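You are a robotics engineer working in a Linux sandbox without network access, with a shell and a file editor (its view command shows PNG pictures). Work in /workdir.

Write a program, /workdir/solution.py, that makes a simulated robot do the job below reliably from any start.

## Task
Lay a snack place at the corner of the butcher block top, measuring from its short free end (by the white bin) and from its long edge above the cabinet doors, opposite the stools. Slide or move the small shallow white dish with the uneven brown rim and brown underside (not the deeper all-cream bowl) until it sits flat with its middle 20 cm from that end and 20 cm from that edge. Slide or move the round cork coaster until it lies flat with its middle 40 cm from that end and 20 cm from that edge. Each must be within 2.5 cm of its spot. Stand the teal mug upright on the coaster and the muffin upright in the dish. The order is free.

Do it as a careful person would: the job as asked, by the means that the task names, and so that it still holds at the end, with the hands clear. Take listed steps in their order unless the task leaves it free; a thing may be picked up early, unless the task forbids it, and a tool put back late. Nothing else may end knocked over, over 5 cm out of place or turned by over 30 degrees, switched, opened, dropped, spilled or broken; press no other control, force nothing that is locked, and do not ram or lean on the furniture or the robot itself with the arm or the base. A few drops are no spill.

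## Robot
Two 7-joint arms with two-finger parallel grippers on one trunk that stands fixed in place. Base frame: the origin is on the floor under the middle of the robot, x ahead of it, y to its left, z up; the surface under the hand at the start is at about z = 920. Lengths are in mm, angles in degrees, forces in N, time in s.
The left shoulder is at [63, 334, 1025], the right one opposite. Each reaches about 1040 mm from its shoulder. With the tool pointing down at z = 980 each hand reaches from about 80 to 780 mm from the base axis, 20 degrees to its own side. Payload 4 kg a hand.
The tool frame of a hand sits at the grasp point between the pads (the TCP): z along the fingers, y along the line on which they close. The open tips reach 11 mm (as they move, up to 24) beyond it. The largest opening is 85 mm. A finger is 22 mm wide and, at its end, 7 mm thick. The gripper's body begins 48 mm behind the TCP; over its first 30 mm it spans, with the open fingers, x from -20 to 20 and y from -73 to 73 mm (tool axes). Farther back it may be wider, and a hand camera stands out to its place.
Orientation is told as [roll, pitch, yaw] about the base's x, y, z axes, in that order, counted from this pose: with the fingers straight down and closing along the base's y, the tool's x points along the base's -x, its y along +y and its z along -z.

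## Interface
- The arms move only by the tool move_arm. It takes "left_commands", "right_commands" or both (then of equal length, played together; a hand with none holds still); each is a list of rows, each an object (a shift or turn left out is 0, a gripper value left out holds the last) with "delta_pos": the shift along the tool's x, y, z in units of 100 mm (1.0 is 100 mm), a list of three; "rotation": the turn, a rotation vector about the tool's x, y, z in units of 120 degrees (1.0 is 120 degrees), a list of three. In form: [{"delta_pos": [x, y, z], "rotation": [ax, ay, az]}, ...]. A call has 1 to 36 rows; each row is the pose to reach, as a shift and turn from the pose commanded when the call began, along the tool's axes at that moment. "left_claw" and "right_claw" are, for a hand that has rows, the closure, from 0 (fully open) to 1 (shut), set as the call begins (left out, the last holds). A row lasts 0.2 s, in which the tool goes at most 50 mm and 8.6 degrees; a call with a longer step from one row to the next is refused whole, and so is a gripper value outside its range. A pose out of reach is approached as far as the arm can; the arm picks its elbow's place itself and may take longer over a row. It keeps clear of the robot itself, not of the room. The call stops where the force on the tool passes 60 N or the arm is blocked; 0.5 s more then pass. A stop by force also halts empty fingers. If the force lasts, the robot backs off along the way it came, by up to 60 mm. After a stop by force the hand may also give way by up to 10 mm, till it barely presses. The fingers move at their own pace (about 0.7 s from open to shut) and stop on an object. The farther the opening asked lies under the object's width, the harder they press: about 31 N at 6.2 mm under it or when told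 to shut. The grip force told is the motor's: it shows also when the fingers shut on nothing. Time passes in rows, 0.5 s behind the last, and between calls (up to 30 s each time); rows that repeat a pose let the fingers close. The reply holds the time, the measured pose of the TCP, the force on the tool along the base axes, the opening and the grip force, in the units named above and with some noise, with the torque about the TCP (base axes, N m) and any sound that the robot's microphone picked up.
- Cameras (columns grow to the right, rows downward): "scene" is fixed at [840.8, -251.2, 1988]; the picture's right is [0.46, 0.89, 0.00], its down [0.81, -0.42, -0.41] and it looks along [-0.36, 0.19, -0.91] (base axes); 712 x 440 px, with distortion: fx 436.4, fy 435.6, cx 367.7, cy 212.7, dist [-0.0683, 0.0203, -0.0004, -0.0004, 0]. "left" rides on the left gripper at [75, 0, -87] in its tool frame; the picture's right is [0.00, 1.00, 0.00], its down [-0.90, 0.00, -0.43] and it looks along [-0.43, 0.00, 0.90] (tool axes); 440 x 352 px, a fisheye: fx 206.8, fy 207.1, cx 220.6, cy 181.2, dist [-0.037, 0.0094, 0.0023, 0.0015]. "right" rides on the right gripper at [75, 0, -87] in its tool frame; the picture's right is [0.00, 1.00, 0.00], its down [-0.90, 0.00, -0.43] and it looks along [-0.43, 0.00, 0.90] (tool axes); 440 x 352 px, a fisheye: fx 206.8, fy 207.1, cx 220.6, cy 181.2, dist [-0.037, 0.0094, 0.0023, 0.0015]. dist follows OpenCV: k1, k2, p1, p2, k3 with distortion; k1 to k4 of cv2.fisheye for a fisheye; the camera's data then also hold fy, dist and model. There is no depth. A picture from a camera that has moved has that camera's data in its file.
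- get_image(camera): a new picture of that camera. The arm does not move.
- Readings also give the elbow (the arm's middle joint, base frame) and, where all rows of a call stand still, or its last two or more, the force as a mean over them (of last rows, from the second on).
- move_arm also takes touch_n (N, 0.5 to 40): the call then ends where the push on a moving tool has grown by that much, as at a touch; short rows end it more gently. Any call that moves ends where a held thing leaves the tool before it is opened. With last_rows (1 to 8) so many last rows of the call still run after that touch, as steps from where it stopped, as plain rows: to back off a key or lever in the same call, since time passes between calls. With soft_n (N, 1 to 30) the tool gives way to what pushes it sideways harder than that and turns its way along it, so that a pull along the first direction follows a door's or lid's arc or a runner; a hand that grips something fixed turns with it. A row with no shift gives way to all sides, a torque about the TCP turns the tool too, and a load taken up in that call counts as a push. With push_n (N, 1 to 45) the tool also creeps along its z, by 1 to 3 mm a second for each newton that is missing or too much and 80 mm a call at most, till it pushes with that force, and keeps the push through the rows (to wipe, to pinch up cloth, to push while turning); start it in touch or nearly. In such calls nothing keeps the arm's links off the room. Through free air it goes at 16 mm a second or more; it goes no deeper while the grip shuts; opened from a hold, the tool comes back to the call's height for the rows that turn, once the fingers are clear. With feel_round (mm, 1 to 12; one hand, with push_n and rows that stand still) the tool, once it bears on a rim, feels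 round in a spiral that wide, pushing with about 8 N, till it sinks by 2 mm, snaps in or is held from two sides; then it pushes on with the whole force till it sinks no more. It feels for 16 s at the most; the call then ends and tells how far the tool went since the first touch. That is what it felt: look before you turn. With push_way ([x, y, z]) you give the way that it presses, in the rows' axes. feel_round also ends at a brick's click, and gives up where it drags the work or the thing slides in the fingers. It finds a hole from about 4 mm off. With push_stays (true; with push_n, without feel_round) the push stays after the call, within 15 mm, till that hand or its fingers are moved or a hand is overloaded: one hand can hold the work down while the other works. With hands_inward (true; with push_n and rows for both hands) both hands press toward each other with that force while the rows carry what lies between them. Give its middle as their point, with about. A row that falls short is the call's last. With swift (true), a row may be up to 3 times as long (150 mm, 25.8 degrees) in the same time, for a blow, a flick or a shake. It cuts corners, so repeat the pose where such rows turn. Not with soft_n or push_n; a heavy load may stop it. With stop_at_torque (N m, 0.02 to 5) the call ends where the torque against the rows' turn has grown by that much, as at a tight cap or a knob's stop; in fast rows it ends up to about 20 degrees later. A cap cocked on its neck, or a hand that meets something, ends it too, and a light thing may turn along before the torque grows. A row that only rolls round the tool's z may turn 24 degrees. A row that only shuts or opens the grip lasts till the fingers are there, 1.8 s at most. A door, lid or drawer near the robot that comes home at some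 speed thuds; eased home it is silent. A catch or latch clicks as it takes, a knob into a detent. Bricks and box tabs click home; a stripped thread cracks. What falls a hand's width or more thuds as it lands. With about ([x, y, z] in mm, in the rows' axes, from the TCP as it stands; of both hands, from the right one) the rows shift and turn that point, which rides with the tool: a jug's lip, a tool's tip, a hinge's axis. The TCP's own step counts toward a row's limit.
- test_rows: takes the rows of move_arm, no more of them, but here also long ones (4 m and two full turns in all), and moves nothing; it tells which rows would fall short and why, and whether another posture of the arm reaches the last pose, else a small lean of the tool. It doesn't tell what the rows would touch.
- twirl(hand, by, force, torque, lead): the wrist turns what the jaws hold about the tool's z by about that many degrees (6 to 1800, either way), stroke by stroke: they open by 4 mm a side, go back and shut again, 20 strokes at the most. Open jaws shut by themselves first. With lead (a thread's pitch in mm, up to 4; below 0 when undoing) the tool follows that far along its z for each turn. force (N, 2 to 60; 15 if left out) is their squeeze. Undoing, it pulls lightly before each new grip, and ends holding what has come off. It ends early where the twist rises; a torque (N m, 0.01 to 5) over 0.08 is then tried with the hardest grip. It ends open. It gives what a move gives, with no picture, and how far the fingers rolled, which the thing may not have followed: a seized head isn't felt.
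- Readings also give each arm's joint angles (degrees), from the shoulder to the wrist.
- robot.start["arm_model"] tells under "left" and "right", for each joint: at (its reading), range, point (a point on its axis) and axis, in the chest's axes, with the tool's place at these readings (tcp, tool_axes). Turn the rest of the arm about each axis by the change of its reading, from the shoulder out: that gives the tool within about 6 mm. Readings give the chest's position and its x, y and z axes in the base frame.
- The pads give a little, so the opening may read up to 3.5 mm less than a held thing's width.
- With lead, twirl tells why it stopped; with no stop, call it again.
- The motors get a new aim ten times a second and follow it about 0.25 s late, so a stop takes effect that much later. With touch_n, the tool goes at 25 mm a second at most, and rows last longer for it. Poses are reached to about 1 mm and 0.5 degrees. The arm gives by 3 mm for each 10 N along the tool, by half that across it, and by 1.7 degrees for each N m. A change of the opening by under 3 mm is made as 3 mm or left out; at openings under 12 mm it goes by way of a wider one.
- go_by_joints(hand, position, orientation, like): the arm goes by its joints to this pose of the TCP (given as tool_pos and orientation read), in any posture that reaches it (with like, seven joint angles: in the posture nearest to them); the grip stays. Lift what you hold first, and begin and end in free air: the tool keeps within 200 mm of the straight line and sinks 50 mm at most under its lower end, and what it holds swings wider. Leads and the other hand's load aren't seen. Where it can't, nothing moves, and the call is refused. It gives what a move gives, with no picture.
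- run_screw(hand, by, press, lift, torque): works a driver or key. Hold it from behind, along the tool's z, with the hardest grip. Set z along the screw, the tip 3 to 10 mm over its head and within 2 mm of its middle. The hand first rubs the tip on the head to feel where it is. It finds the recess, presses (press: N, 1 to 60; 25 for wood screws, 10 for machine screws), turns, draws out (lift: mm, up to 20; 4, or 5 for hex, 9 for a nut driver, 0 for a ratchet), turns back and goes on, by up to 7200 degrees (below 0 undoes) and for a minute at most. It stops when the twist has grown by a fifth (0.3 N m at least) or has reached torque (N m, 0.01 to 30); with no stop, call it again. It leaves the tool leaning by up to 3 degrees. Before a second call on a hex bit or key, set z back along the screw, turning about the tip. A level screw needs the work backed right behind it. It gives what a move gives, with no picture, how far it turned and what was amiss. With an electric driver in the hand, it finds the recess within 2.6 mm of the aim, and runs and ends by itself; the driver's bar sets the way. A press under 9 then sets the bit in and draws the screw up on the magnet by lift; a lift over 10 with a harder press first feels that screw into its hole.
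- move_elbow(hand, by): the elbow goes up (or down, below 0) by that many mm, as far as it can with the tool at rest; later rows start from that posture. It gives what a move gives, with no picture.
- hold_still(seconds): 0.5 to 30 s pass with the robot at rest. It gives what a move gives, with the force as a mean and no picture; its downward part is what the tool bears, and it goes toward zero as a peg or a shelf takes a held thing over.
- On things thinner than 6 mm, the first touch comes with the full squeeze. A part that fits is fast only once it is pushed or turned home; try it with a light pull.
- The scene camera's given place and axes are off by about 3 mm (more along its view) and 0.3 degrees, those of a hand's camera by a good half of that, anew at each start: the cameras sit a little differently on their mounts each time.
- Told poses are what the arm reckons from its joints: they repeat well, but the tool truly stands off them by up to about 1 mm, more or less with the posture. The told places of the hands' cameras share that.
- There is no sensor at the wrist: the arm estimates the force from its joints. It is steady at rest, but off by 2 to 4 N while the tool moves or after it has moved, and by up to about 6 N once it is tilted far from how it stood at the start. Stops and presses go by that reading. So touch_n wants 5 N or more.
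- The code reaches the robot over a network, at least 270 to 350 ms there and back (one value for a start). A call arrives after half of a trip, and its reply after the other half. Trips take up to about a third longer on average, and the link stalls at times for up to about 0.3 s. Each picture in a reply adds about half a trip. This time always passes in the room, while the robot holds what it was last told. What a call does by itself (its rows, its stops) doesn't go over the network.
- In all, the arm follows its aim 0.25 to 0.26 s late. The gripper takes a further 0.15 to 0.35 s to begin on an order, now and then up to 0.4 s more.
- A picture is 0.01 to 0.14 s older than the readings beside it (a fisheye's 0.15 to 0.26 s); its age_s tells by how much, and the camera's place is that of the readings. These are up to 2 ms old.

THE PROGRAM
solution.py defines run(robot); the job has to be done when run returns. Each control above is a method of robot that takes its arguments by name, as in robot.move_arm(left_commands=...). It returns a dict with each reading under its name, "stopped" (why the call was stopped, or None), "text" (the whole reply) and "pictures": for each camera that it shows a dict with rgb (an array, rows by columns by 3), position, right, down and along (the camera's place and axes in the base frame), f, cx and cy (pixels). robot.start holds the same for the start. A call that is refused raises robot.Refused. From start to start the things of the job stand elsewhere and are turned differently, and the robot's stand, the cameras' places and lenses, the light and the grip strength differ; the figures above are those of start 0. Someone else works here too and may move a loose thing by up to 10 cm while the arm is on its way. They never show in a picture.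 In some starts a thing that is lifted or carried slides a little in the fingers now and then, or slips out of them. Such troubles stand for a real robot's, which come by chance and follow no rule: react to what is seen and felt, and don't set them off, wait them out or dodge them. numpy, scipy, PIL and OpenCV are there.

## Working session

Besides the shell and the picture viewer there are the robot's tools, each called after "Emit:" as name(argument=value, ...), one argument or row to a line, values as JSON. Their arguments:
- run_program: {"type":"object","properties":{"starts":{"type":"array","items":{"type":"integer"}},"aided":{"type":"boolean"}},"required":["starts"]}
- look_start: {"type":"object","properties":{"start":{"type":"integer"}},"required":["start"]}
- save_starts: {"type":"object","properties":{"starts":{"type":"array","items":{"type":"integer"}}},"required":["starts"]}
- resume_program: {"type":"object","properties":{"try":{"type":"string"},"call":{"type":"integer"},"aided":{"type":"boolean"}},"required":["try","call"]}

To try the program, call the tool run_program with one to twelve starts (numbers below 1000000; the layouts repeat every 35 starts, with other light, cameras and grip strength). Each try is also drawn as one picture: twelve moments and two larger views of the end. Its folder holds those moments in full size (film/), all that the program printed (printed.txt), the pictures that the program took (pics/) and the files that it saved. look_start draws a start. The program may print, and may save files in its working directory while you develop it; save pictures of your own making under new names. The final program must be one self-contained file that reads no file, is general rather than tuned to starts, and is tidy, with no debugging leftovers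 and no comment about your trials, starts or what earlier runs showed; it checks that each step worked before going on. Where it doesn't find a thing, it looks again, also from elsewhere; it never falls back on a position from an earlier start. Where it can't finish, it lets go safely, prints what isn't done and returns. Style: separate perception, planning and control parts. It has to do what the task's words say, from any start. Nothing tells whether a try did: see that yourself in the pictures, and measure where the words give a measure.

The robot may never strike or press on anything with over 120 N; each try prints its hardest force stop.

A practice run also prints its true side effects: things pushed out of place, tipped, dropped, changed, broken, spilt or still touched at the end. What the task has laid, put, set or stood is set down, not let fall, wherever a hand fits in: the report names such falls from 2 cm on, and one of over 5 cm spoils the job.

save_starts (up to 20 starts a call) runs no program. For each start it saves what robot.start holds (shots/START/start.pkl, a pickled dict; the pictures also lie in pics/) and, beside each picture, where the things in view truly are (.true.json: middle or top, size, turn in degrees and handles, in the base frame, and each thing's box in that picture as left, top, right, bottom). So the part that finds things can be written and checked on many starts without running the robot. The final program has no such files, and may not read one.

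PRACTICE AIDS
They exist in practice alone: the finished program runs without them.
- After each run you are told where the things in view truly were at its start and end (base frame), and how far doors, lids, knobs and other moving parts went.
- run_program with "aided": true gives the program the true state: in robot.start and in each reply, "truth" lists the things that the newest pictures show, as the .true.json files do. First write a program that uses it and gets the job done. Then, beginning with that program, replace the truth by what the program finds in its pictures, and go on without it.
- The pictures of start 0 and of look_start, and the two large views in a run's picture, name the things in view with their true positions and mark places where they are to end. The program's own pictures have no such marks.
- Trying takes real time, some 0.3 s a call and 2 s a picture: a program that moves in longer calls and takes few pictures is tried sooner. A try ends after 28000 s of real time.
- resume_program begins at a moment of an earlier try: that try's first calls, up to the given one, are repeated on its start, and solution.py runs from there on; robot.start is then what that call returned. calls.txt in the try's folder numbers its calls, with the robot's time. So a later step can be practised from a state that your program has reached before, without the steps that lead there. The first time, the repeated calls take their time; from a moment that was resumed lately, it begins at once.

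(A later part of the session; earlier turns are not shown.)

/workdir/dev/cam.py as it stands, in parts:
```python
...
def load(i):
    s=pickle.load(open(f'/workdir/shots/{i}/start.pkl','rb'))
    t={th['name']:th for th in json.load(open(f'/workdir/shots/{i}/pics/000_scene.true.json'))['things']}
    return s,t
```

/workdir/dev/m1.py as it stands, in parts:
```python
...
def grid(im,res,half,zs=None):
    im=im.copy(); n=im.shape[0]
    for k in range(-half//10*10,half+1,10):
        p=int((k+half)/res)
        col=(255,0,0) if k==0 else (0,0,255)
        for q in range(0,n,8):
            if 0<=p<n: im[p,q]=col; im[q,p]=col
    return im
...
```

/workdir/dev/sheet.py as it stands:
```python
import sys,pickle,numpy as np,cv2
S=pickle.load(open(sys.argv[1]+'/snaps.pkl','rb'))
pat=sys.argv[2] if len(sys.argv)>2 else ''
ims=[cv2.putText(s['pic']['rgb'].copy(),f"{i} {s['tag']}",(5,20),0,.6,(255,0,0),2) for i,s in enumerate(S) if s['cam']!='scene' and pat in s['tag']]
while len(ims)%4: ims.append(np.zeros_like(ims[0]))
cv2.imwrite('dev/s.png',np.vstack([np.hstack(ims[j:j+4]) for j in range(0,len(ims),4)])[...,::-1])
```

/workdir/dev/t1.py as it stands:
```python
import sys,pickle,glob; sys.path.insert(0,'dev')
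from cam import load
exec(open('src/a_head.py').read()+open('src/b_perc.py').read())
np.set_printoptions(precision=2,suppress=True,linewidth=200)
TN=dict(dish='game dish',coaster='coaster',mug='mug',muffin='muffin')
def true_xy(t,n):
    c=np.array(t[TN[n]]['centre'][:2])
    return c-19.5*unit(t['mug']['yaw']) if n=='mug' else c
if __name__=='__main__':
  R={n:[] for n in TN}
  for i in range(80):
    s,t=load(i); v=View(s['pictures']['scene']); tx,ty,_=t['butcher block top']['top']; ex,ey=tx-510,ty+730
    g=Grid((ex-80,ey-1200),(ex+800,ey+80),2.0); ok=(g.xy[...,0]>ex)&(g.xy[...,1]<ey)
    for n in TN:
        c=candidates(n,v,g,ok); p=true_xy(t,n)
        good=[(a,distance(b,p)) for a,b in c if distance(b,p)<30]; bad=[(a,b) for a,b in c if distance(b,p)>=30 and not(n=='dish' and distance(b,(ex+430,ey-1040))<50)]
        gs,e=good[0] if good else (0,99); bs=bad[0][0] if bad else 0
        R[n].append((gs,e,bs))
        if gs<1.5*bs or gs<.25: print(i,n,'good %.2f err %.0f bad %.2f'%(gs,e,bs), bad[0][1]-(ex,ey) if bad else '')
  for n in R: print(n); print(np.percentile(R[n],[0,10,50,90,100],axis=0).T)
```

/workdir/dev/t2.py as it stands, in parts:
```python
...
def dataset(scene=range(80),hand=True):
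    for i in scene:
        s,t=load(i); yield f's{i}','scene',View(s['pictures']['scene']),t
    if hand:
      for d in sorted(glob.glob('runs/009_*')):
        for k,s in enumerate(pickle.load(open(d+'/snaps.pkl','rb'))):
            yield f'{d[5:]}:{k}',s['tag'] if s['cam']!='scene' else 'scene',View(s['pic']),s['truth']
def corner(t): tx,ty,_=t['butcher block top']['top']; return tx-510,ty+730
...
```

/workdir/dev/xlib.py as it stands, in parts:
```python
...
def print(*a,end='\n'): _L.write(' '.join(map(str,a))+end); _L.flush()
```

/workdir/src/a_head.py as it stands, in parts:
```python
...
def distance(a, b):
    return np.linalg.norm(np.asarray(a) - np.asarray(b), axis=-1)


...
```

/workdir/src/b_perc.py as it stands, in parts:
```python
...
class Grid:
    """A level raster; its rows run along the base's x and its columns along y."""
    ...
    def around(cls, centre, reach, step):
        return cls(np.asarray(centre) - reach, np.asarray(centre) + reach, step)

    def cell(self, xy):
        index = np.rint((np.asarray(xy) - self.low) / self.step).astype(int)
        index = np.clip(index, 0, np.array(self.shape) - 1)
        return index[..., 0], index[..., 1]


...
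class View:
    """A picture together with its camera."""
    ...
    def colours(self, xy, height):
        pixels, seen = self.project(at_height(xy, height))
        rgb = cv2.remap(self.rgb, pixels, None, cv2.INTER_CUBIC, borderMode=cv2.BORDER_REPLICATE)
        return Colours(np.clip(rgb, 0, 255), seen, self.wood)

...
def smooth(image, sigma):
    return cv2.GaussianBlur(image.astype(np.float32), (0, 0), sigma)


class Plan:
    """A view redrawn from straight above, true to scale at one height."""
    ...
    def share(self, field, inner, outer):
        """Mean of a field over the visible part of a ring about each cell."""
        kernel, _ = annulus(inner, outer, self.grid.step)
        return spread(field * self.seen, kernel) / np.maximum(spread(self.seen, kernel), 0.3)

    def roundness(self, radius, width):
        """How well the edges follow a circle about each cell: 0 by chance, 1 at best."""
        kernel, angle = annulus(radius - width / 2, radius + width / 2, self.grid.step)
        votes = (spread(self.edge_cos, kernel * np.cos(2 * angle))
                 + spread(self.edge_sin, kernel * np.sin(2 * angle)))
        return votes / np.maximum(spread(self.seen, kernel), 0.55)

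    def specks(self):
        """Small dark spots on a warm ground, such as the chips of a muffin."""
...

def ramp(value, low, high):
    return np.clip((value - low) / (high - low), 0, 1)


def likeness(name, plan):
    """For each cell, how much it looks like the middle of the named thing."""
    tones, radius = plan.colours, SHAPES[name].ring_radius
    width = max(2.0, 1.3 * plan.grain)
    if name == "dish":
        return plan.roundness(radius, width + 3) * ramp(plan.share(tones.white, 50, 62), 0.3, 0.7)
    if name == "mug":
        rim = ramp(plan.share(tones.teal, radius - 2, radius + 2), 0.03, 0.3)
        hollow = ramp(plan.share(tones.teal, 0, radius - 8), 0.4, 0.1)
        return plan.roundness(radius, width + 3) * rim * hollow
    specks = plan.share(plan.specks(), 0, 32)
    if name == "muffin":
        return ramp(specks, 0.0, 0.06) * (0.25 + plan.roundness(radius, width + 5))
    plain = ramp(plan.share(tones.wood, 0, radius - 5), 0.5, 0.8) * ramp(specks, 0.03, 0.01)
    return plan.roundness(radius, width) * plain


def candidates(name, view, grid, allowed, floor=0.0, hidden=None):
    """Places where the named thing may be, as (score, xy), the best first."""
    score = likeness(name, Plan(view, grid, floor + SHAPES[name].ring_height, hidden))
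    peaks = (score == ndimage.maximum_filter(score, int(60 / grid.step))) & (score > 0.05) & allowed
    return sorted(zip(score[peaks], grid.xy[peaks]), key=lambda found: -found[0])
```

```bash
cd /workdir && for d in runs/010_start{0,1,5}; do echo == $d; grep -hE "MODE|REC|STOP" $d/log.txt | cut -c1-150; done; for d in runs/010_start{2,3,11}; do echo == $d; grep -hE "MODE|REC (lift|down)|STOP" $d/log.txt | cut -c1-150; done; python dev/sheet.py runs/010_start0
```

```text
== runs/010_start0
MODE 0 15 r 485.90185704633217
REC at 22.4 w 34.3 f 0.0 F [-0.8, 0.6, 0.7] rel [  8.  36. -32.] z 968.0 tilt 0 yaw 166.0 
REC close 24.1 w 5.9 f 30.1 F [-0.7, 0.8, 1.6] rel [  9.  34. -32.] z 968.0 tilt 0 yaw 165.0 
REC lift 26.0 w 5.9 f 30.0 F [-0.7, 1.5, -4.3] rel [  9.  34. -33.] z 985.0 tilt 2 yaw 165.0 
REC mv 28.3 w 5.9 f 30.4 F [0.5, -0.9, -3.5] rel [  6.  35. -33.] z 984.0 tilt 2 yaw 171.0 
REC mv 30.1 w 5.9 f 30.4 F [0.7, 0.9, -3.7] rel [  9.  34. -33.] z 985.0 tilt 2 yaw 165.0 
REC mv 31.9 w 5.7 f 30.1 F [1.0, -1.1, -2.8] rel [  5.  35. -34.] z 984.0 tilt 2 yaw 170.0 
REC mv 33.8 w 5.7 f 29.5 F [0.4, 1.0, -3.0] rel [  9.  35. -33.] z 984.0 tilt 2 yaw 165.0 
STOP stopped in row 12 (right hand): the force on the tool changed by as much as was asked; the commanded pose now lies on the row's line, as far alon
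REC down 37.4 w 5.9 f 30.0 F [-0.2, 0.4, -2.7] rel [  9.  34. -33.] z 968.0 tilt 1 yaw 165.0 stopped in row 12 (right hand): the force on the tool cha
REC open 38.9 w 34.0 f 0.1 F [-0.5, 0.7, -0.3] rel [  9.  34. -33.] z 968.0 tilt 0 yaw 165.0 
REC up 40.5 w 34.0 f 0.1 F [0.7, -0.1, -1.6] rel [  9.  34. -92.] z 968.0 tilt 0 yaw 165.0 
MODE 14 15 r 487.29286910219605
REC at 48.1 w 34.0 f 0.0 F [-0.3, 1.3, 0.7] rel [  8.  36. -32.] z 968.0 tilt 0 yaw 165.0 
REC close 49.7 w 7.6 f 30.4 F [-0.2, 1.9, 0.9] rel [ 10.  35. -32.] z 968.0 tilt 0 yaw 160.0 
REC lift 51.7 w 7.6 f 31.1 F [1.0, -0.1, -2.1] rel [ 10.  34. -33.] z 985.0 tilt 1 yaw 160.0 
REC mv 54.0 w 7.6 f 30.8 F [0.4, 0.4, -3.0] rel [  7.  34. -33.] z 985.0 tilt 1 yaw 165.0 
REC mv 55.8 w 7.6 f 31.1 F [-0.1, 2.7, -2.6] rel [ 10.  34. -33.] z 984.0 tilt 1 yaw 160.0 
REC mv 57.6 w 7.6 f 30.7 F [-0.3, -0.7, -3.0] rel [  7.  35. -33.] z 985.0 tilt 1 yaw 166.0 
REC mv 59.5 w 7.6 f 30.5 F [1.1, 1.4, -3.3] rel [ 10.  33. -32.] z 985.0 tilt 1 yaw 159.0 
STOP stopped in row 11 (right hand): the force on the tool changed by as much as was asked; the commanded pose now lies on the row's line, as far alon
REC down 63.0 w 7.6 f 30.7 F [-0.4, 1.7, -0.8] rel [ 10.  34. -33.] z 968.0 tilt 1 yaw 160.0 stopped in row 11 (right hand): the force on the tool cha
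REC open 64.5 w 34.0 f 0.0 F [-0.3, 1.6, 1.4] rel [ 11.  34. -33.] z 968.0 tilt 0 yaw 161.0 
REC up 66.2 w 34.0 f 0.0 F [-0.3, 1.3, -0.3] rel [ 26.  29. -91.] z 968.0 tilt 0 yaw 161.0 
MODE 0 22 r 491.5280649048746
REC at 73.8 w 34.0 f 0.0 F [-1.4, 0.3, 1.2] rel [  8.  36. -25.] z 968.0 tilt 0 yaw 161.0 
REC close 75.4 w 6.5 f 30.7 F [-1.6, 0.4, 2.9] rel [ 10.  34. -26.] z 968.0 tilt 1 yaw 157.0 
REC lift 77.3 w 6.5 f 30.9 F [-1.4, 1.7, -4.1] rel [ 10.  34. -27.] z 984.0 tilt 2 yaw 157.0 
REC mv 79.7 w 6.5 f 30.5 F [0.1, 0.1, -3.7] rel [  6.  35. -27.] z 984.0 tilt 2 yaw 163.0 
REC mv 81.5 w 6.5 f 31.1 F [0.0, 1.5, -2.8] rel [ 10.  34. -27.] z 984.0 tilt 2 yaw 157.0 
REC mv 83.3 w 6.5 f 30.8 F [-0.9, 0.2, -4.4] rel [  6.  35. -27.] z 984.0 tilt 2 yaw 163.0 
REC mv 85.1 w 6.5 f 30.9 F [0.4, 1.4, -4.3] rel [  9.  35. -27.] z 984.0 tilt 2 yaw 157.0 
STOP stopped in row 11 (right hand): the force on the tool changed by as much as was asked; the commanded pose now lies on the row's line, as far alon
REC down 88.6 w 6.5 f 30.9 F [-0.2, 1.2, -1.2] rel [  9.  34. -27.] z 968.0 tilt 2 yaw 157.0 stopped in row 11 (right hand): the force on the tool cha
REC open 90.2 w 34.0 f 0.1 F [0.0, 1.2, 0.5] rel [  9.  33. -27.] z 968.0 tilt 0 yaw 158.0 
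REC up 91.9 w 34.0 f 0.0 F [-0.4, 1.0, -0.1] rel [ 10.  32. -85.] z 968.0 tilt 0 yaw 158.0 
== runs/010_start1
MODE 0 15 r 262.00965540247125
REC at 21.8 w 34.6 f 0.0 F [-0.1, 0.0, -0.2] rel [ 15.  33. -32.] z 968.0 tilt 0 yaw 85.0 
REC close 23.6 w 6.5 f 31.2 F [0.0, -1.0, 0.0] rel [ 13.  32. -32.] z 968.0 tilt 1 yaw 88.0 
REC lift 25.5 w 6.5 f 31.6 F [0.5, -1.5, -4.6] rel [ 13.  32. -34.] z 984.0 tilt 2 yaw 88.0 
REC mv 27.8 w 6.5 f 31.3 F [1.0, -2.0, -3.8] rel [  6.  35. -34.] z 984.0 tilt 2 yaw 99.0 
REC mv 29.6 w 6.5 f 32.1 F [0.3, -0.2, -4.0] rel [ 13.  32. -34.] z 984.0 tilt 2 yaw 88.0 
REC mv 31.4 w 6.5 f 31.4 F [-0.1, -2.6, -3.9] rel [  6.  35. -34.] z 984.0 tilt 1 yaw 99.0 
REC mv 33.2 w 6.5 f 31.6 F [0.3, 0.3, -4.0] rel [ 13.  33. -34.] z 984.0 tilt 2 yaw 88.0 
STOP stopped in row 10 (right hand): the force on the tool changed by as much as was asked; the commanded pose now lies on the row's line, as far alon
REC down 36.5 w 6.5 f 32.4 F [0.0, -1.2, -2.8] rel [ 13.  32. -34.] z 968.0 tilt 2 yaw 88.0 stopped in row 10 (right hand): the force on the tool chan
REC open 38.0 w 33.8 f 0.1 F [-0.2, -1.4, -0.4] rel [ 13.  31. -34.] z 968.0 tilt 0 yaw 88.0 
REC up 39.6 w 33.8 f 0.1 F [0.4, -0.8, -1.9] rel [ 13.  31. -92.] z 968.0 tilt 0 yaw 88.0 
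MODE 14 15 r 261.43806362036406
REC at 47.1 w 33.8 f 0.1 F [0.8, -0.4, 0.7] rel [ 15.  33. -31.] z 968.0 tilt 0 yaw 88.0 
REC close 48.5 w 7.2 f 31.6 F [1.2, -0.8, 0.7] rel [ 16.  31. -32.] z 968.0 tilt 0 yaw 86.0 
REC lift 50.6 w 7.2 f 32.2 F [0.4, 0.4, -4.6] rel [ 16.  31. -33.] z 985.0 tilt 1 yaw 86.0 
REC mv 52.9 w 7.2 f 31.2 F [-0.3, -1.1, -3.7] rel [  9.  33. -32.] z 986.0 tilt 1 yaw 97.0 
REC mv 54.7 w 7.2 f 31.9 F [1.1, 0.3, -2.8] rel [ 15.  31. -32.] z 986.0 tilt 1 yaw 86.0 
REC mv 56.7 w 7.2 f 31.9 F [0.5, -3.1, -3.6] rel [  9.  34. -32.] z 986.0 tilt 1 yaw 97.0 
REC mv 58.6 w 7.2 f 31.6 F [0.5, -0.1, -3.4] rel [ 15.  31. -33.] z 985.0 tilt 1 yaw 86.0 
STOP stopped in row 11 (right hand): the force on the tool changed by as much as was asked; the commanded pose now lies on the row's line, as far alon
REC down 62.1 w 7.2 f 32.0 F [1.3, -0.6, -1.5] rel [ 15.  31. -32.] z 968.0 tilt 0 yaw 86.0 stopped in row 11 (right hand): the force on the tool chan
REC open 63.8 w 33.4 f 0.1 F [1.5, -1.0, 0.5] rel [ 15.  31. -32.] z 968.0 tilt 0 yaw 86.0 
REC up 65.6 w 33.4 f 0.1 F [0.3, -1.4, -1.2] rel [ 30.  25. -90.] z 968.0 tilt 0 yaw 86.0 
MODE 0 22 r 262.96137400790843
REC at 73.2 w 33.4 f 0.0 F [-0.4, -1.6, -0.2] rel [ 16.  33. -25.] z 968.0 tilt 0 yaw 86.0 
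REC close 74.8 w 6.5 f 31.6 F [1.9, -0.4, 1.5] rel [ 14.  33. -26.] z 968.0 tilt 0 yaw 88.0 
REC lift 76.7 w 6.5 f 32.3 F [0.1, -0.8, -4.3] rel [ 14.  32. -28.] z 983.0 tilt 2 yaw 89.0 
REC mv 79.1 w 6.5 f 31.6 F [-0.3, -2.6, -3.7] rel [  8.  34. -27.] z 983.0 tilt 2 yaw 100.0 
REC mv 81.0 w 6.5 f 31.9 F [1.0, 0.9, -3.0] rel [ 14.  32. -28.] z 983.0 tilt 2 yaw 89.0 
REC mv 82.8 w 6.5 f 31.7 F [0.8, -1.4, -3.8] rel [  8.  35. -28.] z 983.0 tilt 2 yaw 100.0 
REC mv 84.6 w 6.5 f 31.3 F [1.0, 0.3, -3.3] rel [ 14.  33. -28.] z 983.0 tilt 2 yaw 89.0 
STOP stopped in row 10 (right hand): the force on the tool changed by as much as was asked; the commanded pose now lies on the row's line, as far alon
REC down 87.9 w 6.5 f 31.8 F [0.2, -0.9, -2.5] rel [ 14.  32. -27.] z 968.0 tilt 2 yaw 89.0 stopped in row 10 (right hand): the force on the tool chan
REC open 89.5 w 33.8 f 0.1 F [0.2, -1.0, 0.2] rel [ 13.  31. -27.] z 968.0 tilt 0 yaw 89.0 
REC up 91.1 w 33.8 f 0.1 F [1.0, -0.9, -1.8] rel [ 13.  31. -85.] z 968.0 tilt 0 yaw 89.0 
== runs/010_start5
MODE 0 15 r 398.39156686367653
REC at 19.3 w 33.6 f 0.1 F [-0.8, 0.3, -0.2] rel [ -0.  37. -32.] z 968.0 tilt 0 yaw 103.0 
REC close 20.9 w 5.2 f 38.7 F [-0.1, 1.7, -0.2] rel [  0.  36. -32.] z 968.0 tilt 0 yaw 103.0 
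REC lift 22.9 w 5.2 f 38.3 F [0.7, 0.6, -4.2] rel [  1.  35. -34.] z 984.0 tilt 2 yaw 103.0 
REC mv 25.2 w 5.2 f 38.6 F [1.1, 0.2, -4.7] rel [ -4.  35. -34.] z 984.0 tilt 2 yaw 110.0 
REC mv 27.0 w 5.2 f 38.6 F [1.6, 2.3, -3.3] rel [  0.  35. -34.] z 984.0 tilt 2 yaw 103.0 
REC mv 28.9 w 5.2 f 38.3 F [-0.8, -0.3, -2.2] rel [ -3.  35. -34.] z 984.0 tilt 2 yaw 110.0 
REC mv 30.8 w 5.2 f 38.9 F [0.3, 0.6, -4.6] rel [  0.  35. -33.] z 985.0 tilt 2 yaw 102.0 
STOP stopped in row 11 (right hand): the force on the tool changed by as much as was asked; the commanded pose now lies on the row's line, as far alon
REC down 34.4 w 5.2 f 38.4 F [1.3, 0.2, -4.6] rel [  1.  35. -33.] z 968.0 tilt 1 yaw 103.0 stopped in row 11 (right hand): the force on the tool chan
REC open 36.0 w 33.9 f 0.0 F [1.3, 0.0, -2.9] rel [  1.  34. -33.] z 968.0 tilt 0 yaw 103.0 
REC up 37.6 w 33.9 f 0.0 F [0.5, 3.0, -1.6] rel [  2.  32. -93.] z 968.0 tilt 0 yaw 103.0 
MODE 14 15 r 399.43161538531365
REC at 45.5 w 33.9 f 0.0 F [1.3, 1.7, -0.8] rel [  1.  36. -32.] z 968.0 tilt 0 yaw 103.0 
REC close 47.2 w 7.3 f 39.7 F [0.3, 2.7, 0.0] rel [  3.  35. -33.] z 968.0 tilt 0 yaw 99.0 
REC lift 49.1 w 7.3 f 40.0 F [0.9, 2.1, -4.6] rel [  2.  34. -34.] z 985.0 tilt 1 yaw 99.0 
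REC mv 51.4 w 7.3 f 39.7 F [2.0, 2.5, -3.0] rel [ -2.  34. -33.] z 985.0 tilt 1 yaw 106.0 
REC mv 53.2 w 7.3 f 39.4 F [1.4, 1.9, -4.2] rel [  3.  35. -34.] z 985.0 tilt 1 yaw 99.0 
REC mv 55.1 w 7.3 f 40.1 F [2.0, -0.1, -4.3] rel [ -2.  34. -34.] z 985.0 tilt 1 yaw 106.0 
REC mv 56.9 w 7.3 f 39.9 F [1.9, 1.5, -2.9] rel [  3.  35. -34.] z 984.0 tilt 1 yaw 99.0 
STOP stopped in row 11 (right hand): the force on the tool changed by as much as was asked; the commanded pose now lies on the row's line, as far alon
REC down 60.5 w 7.3 f 40.0 F [1.7, 1.2, -2.5] rel [  2.  35. -33.] z 968.0 tilt 1 yaw 99.0 stopped in row 11 (right hand): the force on the tool chang
REC open 61.9 w 33.9 f 0.1 F [2.0, 1.4, -0.2] rel [  3.  35. -33.] z 968.0 tilt 0 yaw 100.0 
REC up 63.6 w 33.9 f 0.0 F [1.7, 1.0, -0.9] rel [ 17.  34. -91.] z 968.0 tilt 0 yaw 100.0 
MODE 0 22 r 401.4699671055157
REC at 71.2 w 33.6 f 0.0 F [0.3, 1.6, 0.6] rel [  1.  36. -25.] z 968.0 tilt 0 yaw 100.0 
REC close 72.8 w 5.9 f 38.9 F [-0.1, 2.5, 2.0] rel [  1.  35. -25.] z 968.0 tilt 0 yaw 99.0 
REC lift 74.8 w 5.6 f 39.1 F [1.4, 0.3, -5.0] rel [  1.  36. -27.] z 984.0 tilt 2 yaw 99.0 
REC mv 77.1 w 5.6 f 39.2 F [0.3, 0.3, -4.1] rel [ -4.  35. -27.] z 984.0 tilt 2 yaw 106.0 
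REC mv 79.0 w 5.6 f 38.7 F [-0.7, 2.3, -4.3] rel [  1.  36. -27.] z 984.0 tilt 1 yaw 99.0 
REC mv 80.8 w 5.6 f 39.2 F [1.2, 1.9, -2.5] rel [ -3.  35. -26.] z 984.0 tilt 2 yaw 106.0 
REC mv 82.6 w 5.6 f 38.6 F [0.5, 1.8, -3.9] rel [  2.  35. -27.] z 984.0 tilt 2 yaw 99.0 
STOP stopped in row 11 (right hand): the force on the tool changed by as much as was asked; the commanded pose now lies on the row's line, as far alon
REC down 86.1 w 5.6 f 38.6 F [-0.4, 0.5, -3.7] rel [  1.  35. -27.] z 968.0 tilt 1 yaw 99.0 stopped in row 11 (right hand): the force on the tool chan
REC open 87.5 w 33.9 f 0.0 F [-0.5, 0.4, -1.4] rel [  1.  34. -27.] z 968.0 tilt 0 yaw 99.0 
REC up 89.1 w 33.9 f 0.1 F [0.9, 1.0, -2.0] rel [  2.  35. -85.] z 968.0 tilt 0 yaw 99.0 
== runs/010_start2
MODE 0 15 r 437.0929255243377
REC lift 25.8 w 6.4 f 34.9 F [1.9, 2.4, -4.3] rel [  8. -33. -35.] z 983.0 tilt 2 yaw -76.0 
STOP stopped in row 10 (right hand): the force on the tool changed by as much as was asked; the commanded pose now lies on the row's line, as far alon
REC down 37.0 w 6.4 f 34.9 F [0.7, 1.7, -0.7] rel [  8. -33. -34.] z 968.0 tilt 1 yaw -76.0 stopped in row 10 (right hand): the force on the tool chan
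MODE 14 15 r 437.0629549969337
REC lift 51.5 w 7.2 f 34.8 F [0.2, 0.4, -2.4] rel [ 10. -32. -33.] z 986.0 tilt 1 yaw -73.0 
STOP stopped in row 12 (right hand): the force on the tool changed by as much as was asked; the commanded pose now lies on the row's line, as far alon
REC down 63.0 w 7.2 f 34.8 F [0.4, -0.1, -0.9] rel [ 10. -33. -32.] z 968.0 tilt 0 yaw -74.0 stopped in row 12 (right hand): the force on the tool cha
MODE 0 22 r 439.29726864483865
REC lift 77.6 w 6.4 f 34.7 F [-0.6, 0.9, -2.7] rel [  8. -33. -28.] z 983.0 tilt 2 yaw -75.0 
STOP stopped in row 10 (right hand): the force on the tool changed by as much as was asked; the commanded pose now lies on the row's line, as far alon
REC down 88.8 w 6.4 f 35.0 F [-0.2, 2.0, -1.0] rel [  9. -34. -27.] z 968.0 tilt 1 yaw -75.0 stopped in row 10 (right hand): the force on the tool cha
== runs/010_start3
MODE 0 15 r 486.32488515578615
REC lift 28.3 w 5.9 f 37.9 F [0.5, 0.6, -4.2] rel [ 13.  32. -33.] z 985.0 tilt 1 yaw 88.0 
STOP stopped in row 12 (right hand): the force on the tool changed by as much as was asked; the commanded pose now lies on the row's line, as far alon
REC down 39.9 w 5.9 f 38.5 F [0.7, 0.7, -3.1] rel [ 13.  33. -33.] z 968.0 tilt 1 yaw 88.0 stopped in row 12 (right hand): the force on the tool chang
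MODE 14 15 r 485.9445787452224
REC lift 54.5 w 7.3 f 39.4 F [1.8, -0.4, -3.0] rel [ 16.  30. -33.] z 985.0 tilt 1 yaw 85.0 
STOP stopped in row 12 (right hand): the force on the tool changed by as much as was asked; the commanded pose now lies on the row's line, as far alon
REC down 66.1 w 7.3 f 38.7 F [1.1, 1.8, -1.0] rel [ 15.  30. -32.] z 968.0 tilt 0 yaw 85.0 stopped in row 12 (right hand): the force on the tool chang
MODE 0 22 r 488.3797105486783
REC lift 80.5 w 5.9 f 38.0 F [0.6, -0.6, -2.3] rel [ 13.  32. -27.] z 984.0 tilt 2 yaw 85.0 
STOP stopped in row 11 (right hand): the force on the tool changed by as much as was asked; the commanded pose now lies on the row's line, as far alon
REC down 91.9 w 5.9 f 38.3 F [0.1, -0.4, -2.7] rel [ 13.  32. -26.] z 968.0 tilt 1 yaw 85.0 stopped in row 11 (right hand): the force on the tool chan
== runs/010_start11
MODE 0 15 r 310.71830494995476
REC lift 22.2 w 6.4 f 33.6 F [0.9, 0.4, -2.6] rel [-20. -29. -34.] z 985.0 tilt 2 yaw -76.0 
STOP stopped in row 11 (right hand): the force on the tool changed by as much as was asked; the commanded pose now lies on the row's line, as far alon
REC down 33.6 w 6.4 f 33.7 F [1.7, 0.7, -1.1] rel [-21. -30. -33.] z 968.0 tilt 1 yaw -76.0 stopped in row 11 (right hand): the force on the tool chan
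MODE 14 15 r 310.6410728462725
REC lift 48.3 w 7.2 f 34.1 F [1.2, 0.9, -2.2] rel [-19. -30. -33.] z 985.0 tilt 1 yaw -74.0 
STOP stopped in row 12 (right hand): the force on the tool changed by as much as was asked; the commanded pose now lies on the row's line, as far alon
REC down 59.8 w 7.2 f 34.1 F [2.3, 0.6, -1.2] rel [-19. -30. -32.] z 968.0 tilt 1 yaw -74.0 stopped in row 12 (right hand): the force on the tool chan
MODE 0 22 r 310.7391983826045
REC lift 74.2 w 6.4 f 33.7 F [1.7, 0.3, -0.8] rel [-20. -29. -28.] z 983.0 tilt 2 yaw -76.0 
STOP stopped in row 11 (right hand): the force on the tool changed by as much as was asked; the commanded pose now lies on the row's line, as far alon
REC down 85.6 w 6.4 f 33.6 F [1.4, 1.4, -0.1] rel [-20. -30. -27.] z 968.0 tilt 2 yaw -76.0 stopped in row 11 (right hand): the force on the tool chan
```

View /workdir/dev/s.png

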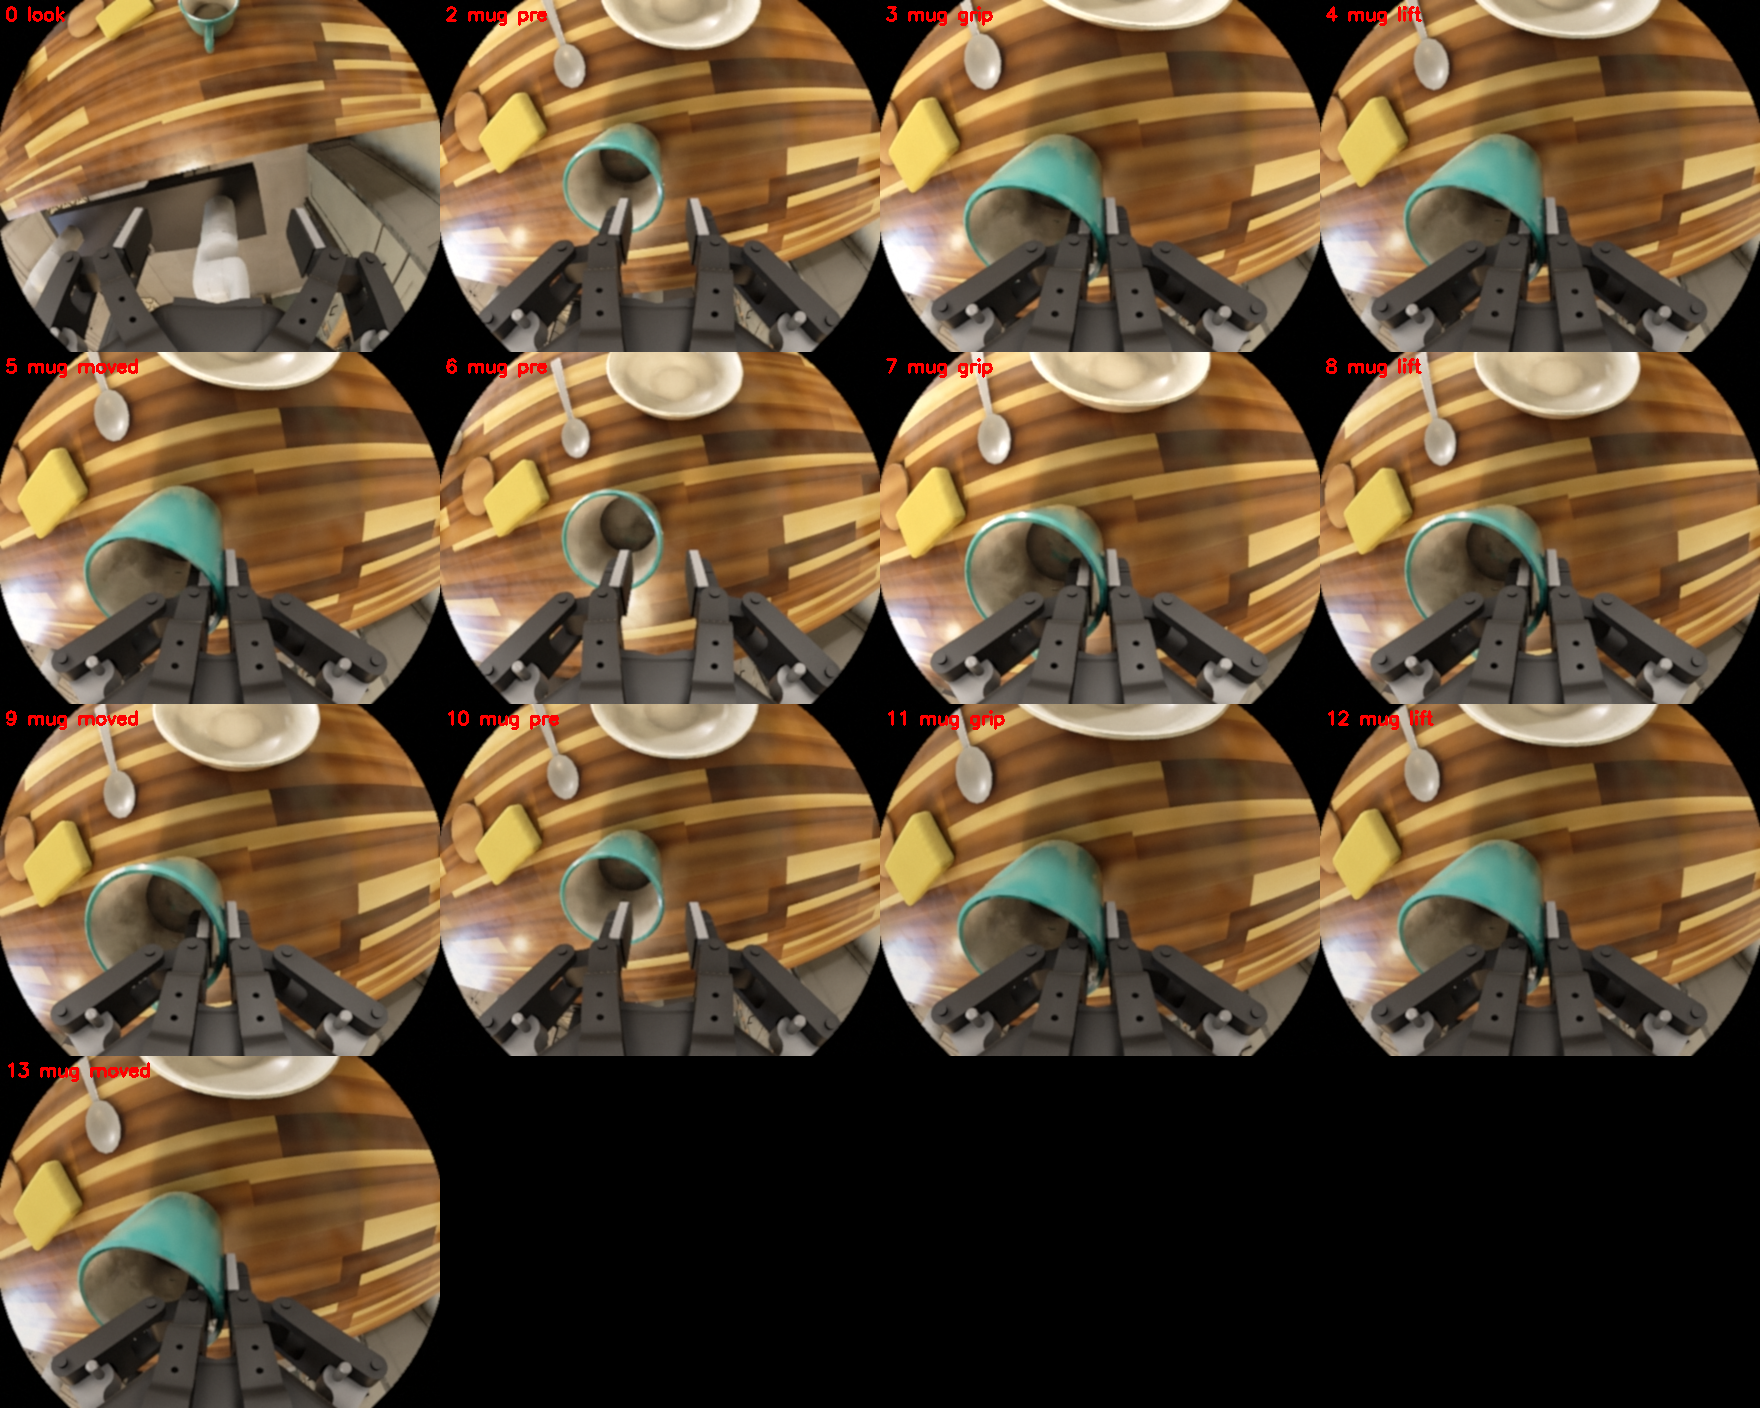

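```bash
cd /workdir && python - <<'E'
s=open('src/b_perc.py').read()
s=s[:s.index('def ramp(')]
s=s.replace('''    def roundness(self''','''    def scatter(self, field, radius):
        """Standard deviation of a field within a radius of each cell."""
        field = smooth(field, 2.4 / self.grid.step)
        variance = self.share(field * field, 0, radius) - self.share(field, 0, radius) ** 2
        return np.sqrt(np.maximum(variance, 0))

    def roundness(self''')
s+='''def ramp(value, low, high):
    return np.clip((value - low) / (high - low), 0, 1)


def dish_likeness(plan, radius, line):
    """White inside, ending at the brown rim; the deeper bowl is white to beyond that."""
    white = plan.colours.white
    return (plan.roundness(radius, line + 3) * ramp(plan.share(white, 50, 62), 0.3, 0.7)
            * ramp(plan.share(white, radius + 1, radius + 5), 0.9, 0.25))


def coaster_likeness(plan, radius, line):
    """A disc of one even, wood-like colour."""
    tones = plan.colours
    return (plan.roundness(radius, line) * ramp(plan.share(tones.wood, 0, radius - 5), 0.5, 0.8)
            * ramp(plan.share(plan.specks(), 0, 32), 0.03, 0.01)
            * ramp(plan.scatter(tones.red, radius - 8), 0.08, 0.04)
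            * ramp(plan.share(tones.light, 0, radius - 8), -0.6, -0.3))


def mug_likeness(plan, radius, line):
    """A teal ring that isn't teal inside."""
    teal = plan.colours.teal
    return (plan.roundness(radius, line + 3) * ramp(plan.share(teal, radius - 2, radius + 2), 0.03, 0.3)
            * ramp(plan.share(teal, 0, radius - 8), 0.4, 0.1))


def muffin_likeness(plan, radius, line):
    """A roundish golden patch with dark chips."""
    tones = plan.colours
    return (ramp(plan.share(plan.specks(), 0, 32), 0.0, 0.06)
            * (0.2 + plan.roundness(radius, line + 5))
            * ramp(plan.share(tones.blue, 0, radius - 10), 0.08, -0.06)
            * ramp(plan.share(tones.light, 0, radius - 10), -0.45, -0.15))


LIKENESS = {"dish": dish_likeness, "coaster": coaster_likeness,
            "mug": mug_likeness, "muffin": muffin_likeness}


def candidates(name, view, grid, allowed=True, floor=0.0, hidden=None):
    """Places where the named thing may be, as (score, xy), the best first."""
    shape = SHAPES[name]
    plan = Plan(view, grid, floor + shape.ring_height, hidden)
    score = LIKENESS[name](plan, shape.ring_radius, max(2.0, 1.3 * plan.grain))
    peaks = (score == ndimage.maximum_filter(score, int(60 / grid.step))) & (score > 0.05) & allowed
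    return sorted(zip(score[peaks], grid.xy[peaks]), key=lambda found: -found[0])


'''
open('src/b_perc.py','w').write(s)
E
cat > dev/t3.py <<'E'
import sys; sys.path.insert(0,'dev')
from t2 import *
R={}
for name,tag,v,t in dataset():
    if tag!='scene': continue
    ex,ey=corner(t)
    g=Grid((ex-80,ey-1200),(ex+800,ey+80),2.0); ok=(g.xy[...,0]>ex)&(g.xy[...,1]<ey)
    for n in TN:
        c=candidates(n,v,g,ok); p=true_xy(t,n)
        good=[(a,distance(b,p)) for a,b in c if distance(b,p)<30]; bad=[(a,b) for a,b in c if distance(b,p)>=30]
        gs,e=good[0] if good else (0,99); bs=bad[0][0] if bad else 0
        R.setdefault(n,[]).append((gs,e,bs))
        if gs<1.5*bs or gs<.35: print(name,n,'good %.2f err %.0f bad %.2f'%(gs,e,bs), bad[0][1]-(ex,ey) if bad else '')
for n in R: print(n); print(np.percentile(R[n],[0,10,50,90,100],axis=0).T)
E
time python dev/t3.py
```

```text
s1 coaster good 0.82 err 8 bad 0.58 [  416. -1176.]
s3 coaster good 0.76 err 2 bad 0.53 [  420. -1168.]
s5 dish good 0.93 err 4 bad 0.75 [  426. -1036.]
s10 mug good 0.23 err 7 bad 0.12 [ 104. -644.]
s28 dish good 0.30 err 3 bad 0.32 [  440. -1054.]
s38 coaster good 0.78 err 4 bad 0.53 [  378. -1174.]
s43 dish good 0.54 err 9 bad 0.43 [  434. -1030.]
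s45 coaster good 0.66 err 9 bad 0.47 [ 800. -768.]
s45 muffin good 0.68 err 7 bad 0.52 [ 438. -934.]
s46 muffin good 0.75 err 12 bad 0.66 [ 450. -920.]
s52 dish good 0.96 err 4 bad 0.81 [  430. -1038.]
s53 muffin good 0.68 err 6 bad 0.49 [ 452. -932.]
s57 muffin good 0.79 err 2 bad 0.70 [ 452. -926.]
s58 muffin good 0.72 err 13 bad 0.51 [  460. -1142.]
s66 dish good 0.96 err 4 bad 0.68 [  432. -1036.]
s66 mug good 0.29 err 6 bad 0.20 [ 174. -784.]
s77 dish good 0.96 err 5 bad 0.86 [  424. -1038.]
s79 coaster good 0.80 err 0 bad 0.54 [ 716. -166.]
009_start11:0 muffin good 0.71 err 3 bad 0.48 [ 372. -874.]
009_start32:0 mug good 0.57 err 5 bad 0.44 [ 248. -558.]
dish
[[ 0.3   0.85  0.93  0.96  0.98]
 [ 0.    2.    5.    9.28 14.21]
 [ 0.14  0.3   0.39  0.47  0.86]]
coaster
[[ 0.66  0.78  0.84  0.87  0.9 ]
 [ 0.    2.    4.47 10.77 14.42]
 [ 0.34  0.38  0.47  0.53  0.58]]
mug
[[ 0.23  0.76  0.85  0.89  0.91]
 [ 0.72  2.41  5.35 10.22 13.37]
 [ 0.    0.1   0.15  0.27  0.44]]
muffin
[[ 0.62  0.68  0.75  0.82  0.9 ]
 [ 1.    2.24  5.1  11.4  14.04]
 [ 0.26  0.3   0.36  0.46  0.7 ]]
real	1m11.205s
user	1m5.142s
sys	0m4.516s
```

```bash
cd /workdir && cat > dev/t4.py <<'E'
import sys; sys.path.insert(0,'dev')
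from t2 import *
ims=[]
def crop(v,c,h): 
    g=Grid.around(c,90,.6); return v.colours(g.xy,h).rgb.astype(np.uint8)
for i,n,off in [(45,'muffin',(438,-934)),(46,'muffin',(450,-920)),(57,'muffin',(452,-926)),(58,'muffin',(460,-1142)),(77,'dish',(424,-1038)),(10,'mug',(104,-644)),(66,'mug',(174,-784))]:
    s,t=load(i); v=View(s['pictures']['scene']); ims+= [crop(v,true_xy(t,n),SHAPES[n].ring_height),crop(v,np.add(corner(t),off),SHAPES[n].ring_height)]
s=pickle.load(open('runs/009_start32/snaps.pkl','rb'))[0]; v=View(s['pic']); t=s['truth']; ims+=[crop(v,true_xy(t,'mug'),94),crop(v,np.add(corner(t),(248,-558)),94)]
cv2.imwrite('dev/s.png',np.vstack([np.hstack(ims[j:j+4]) for j in range(0,16,4)])[...,::-1])
E
python dev/t4.py
```

```text
(no output)
```

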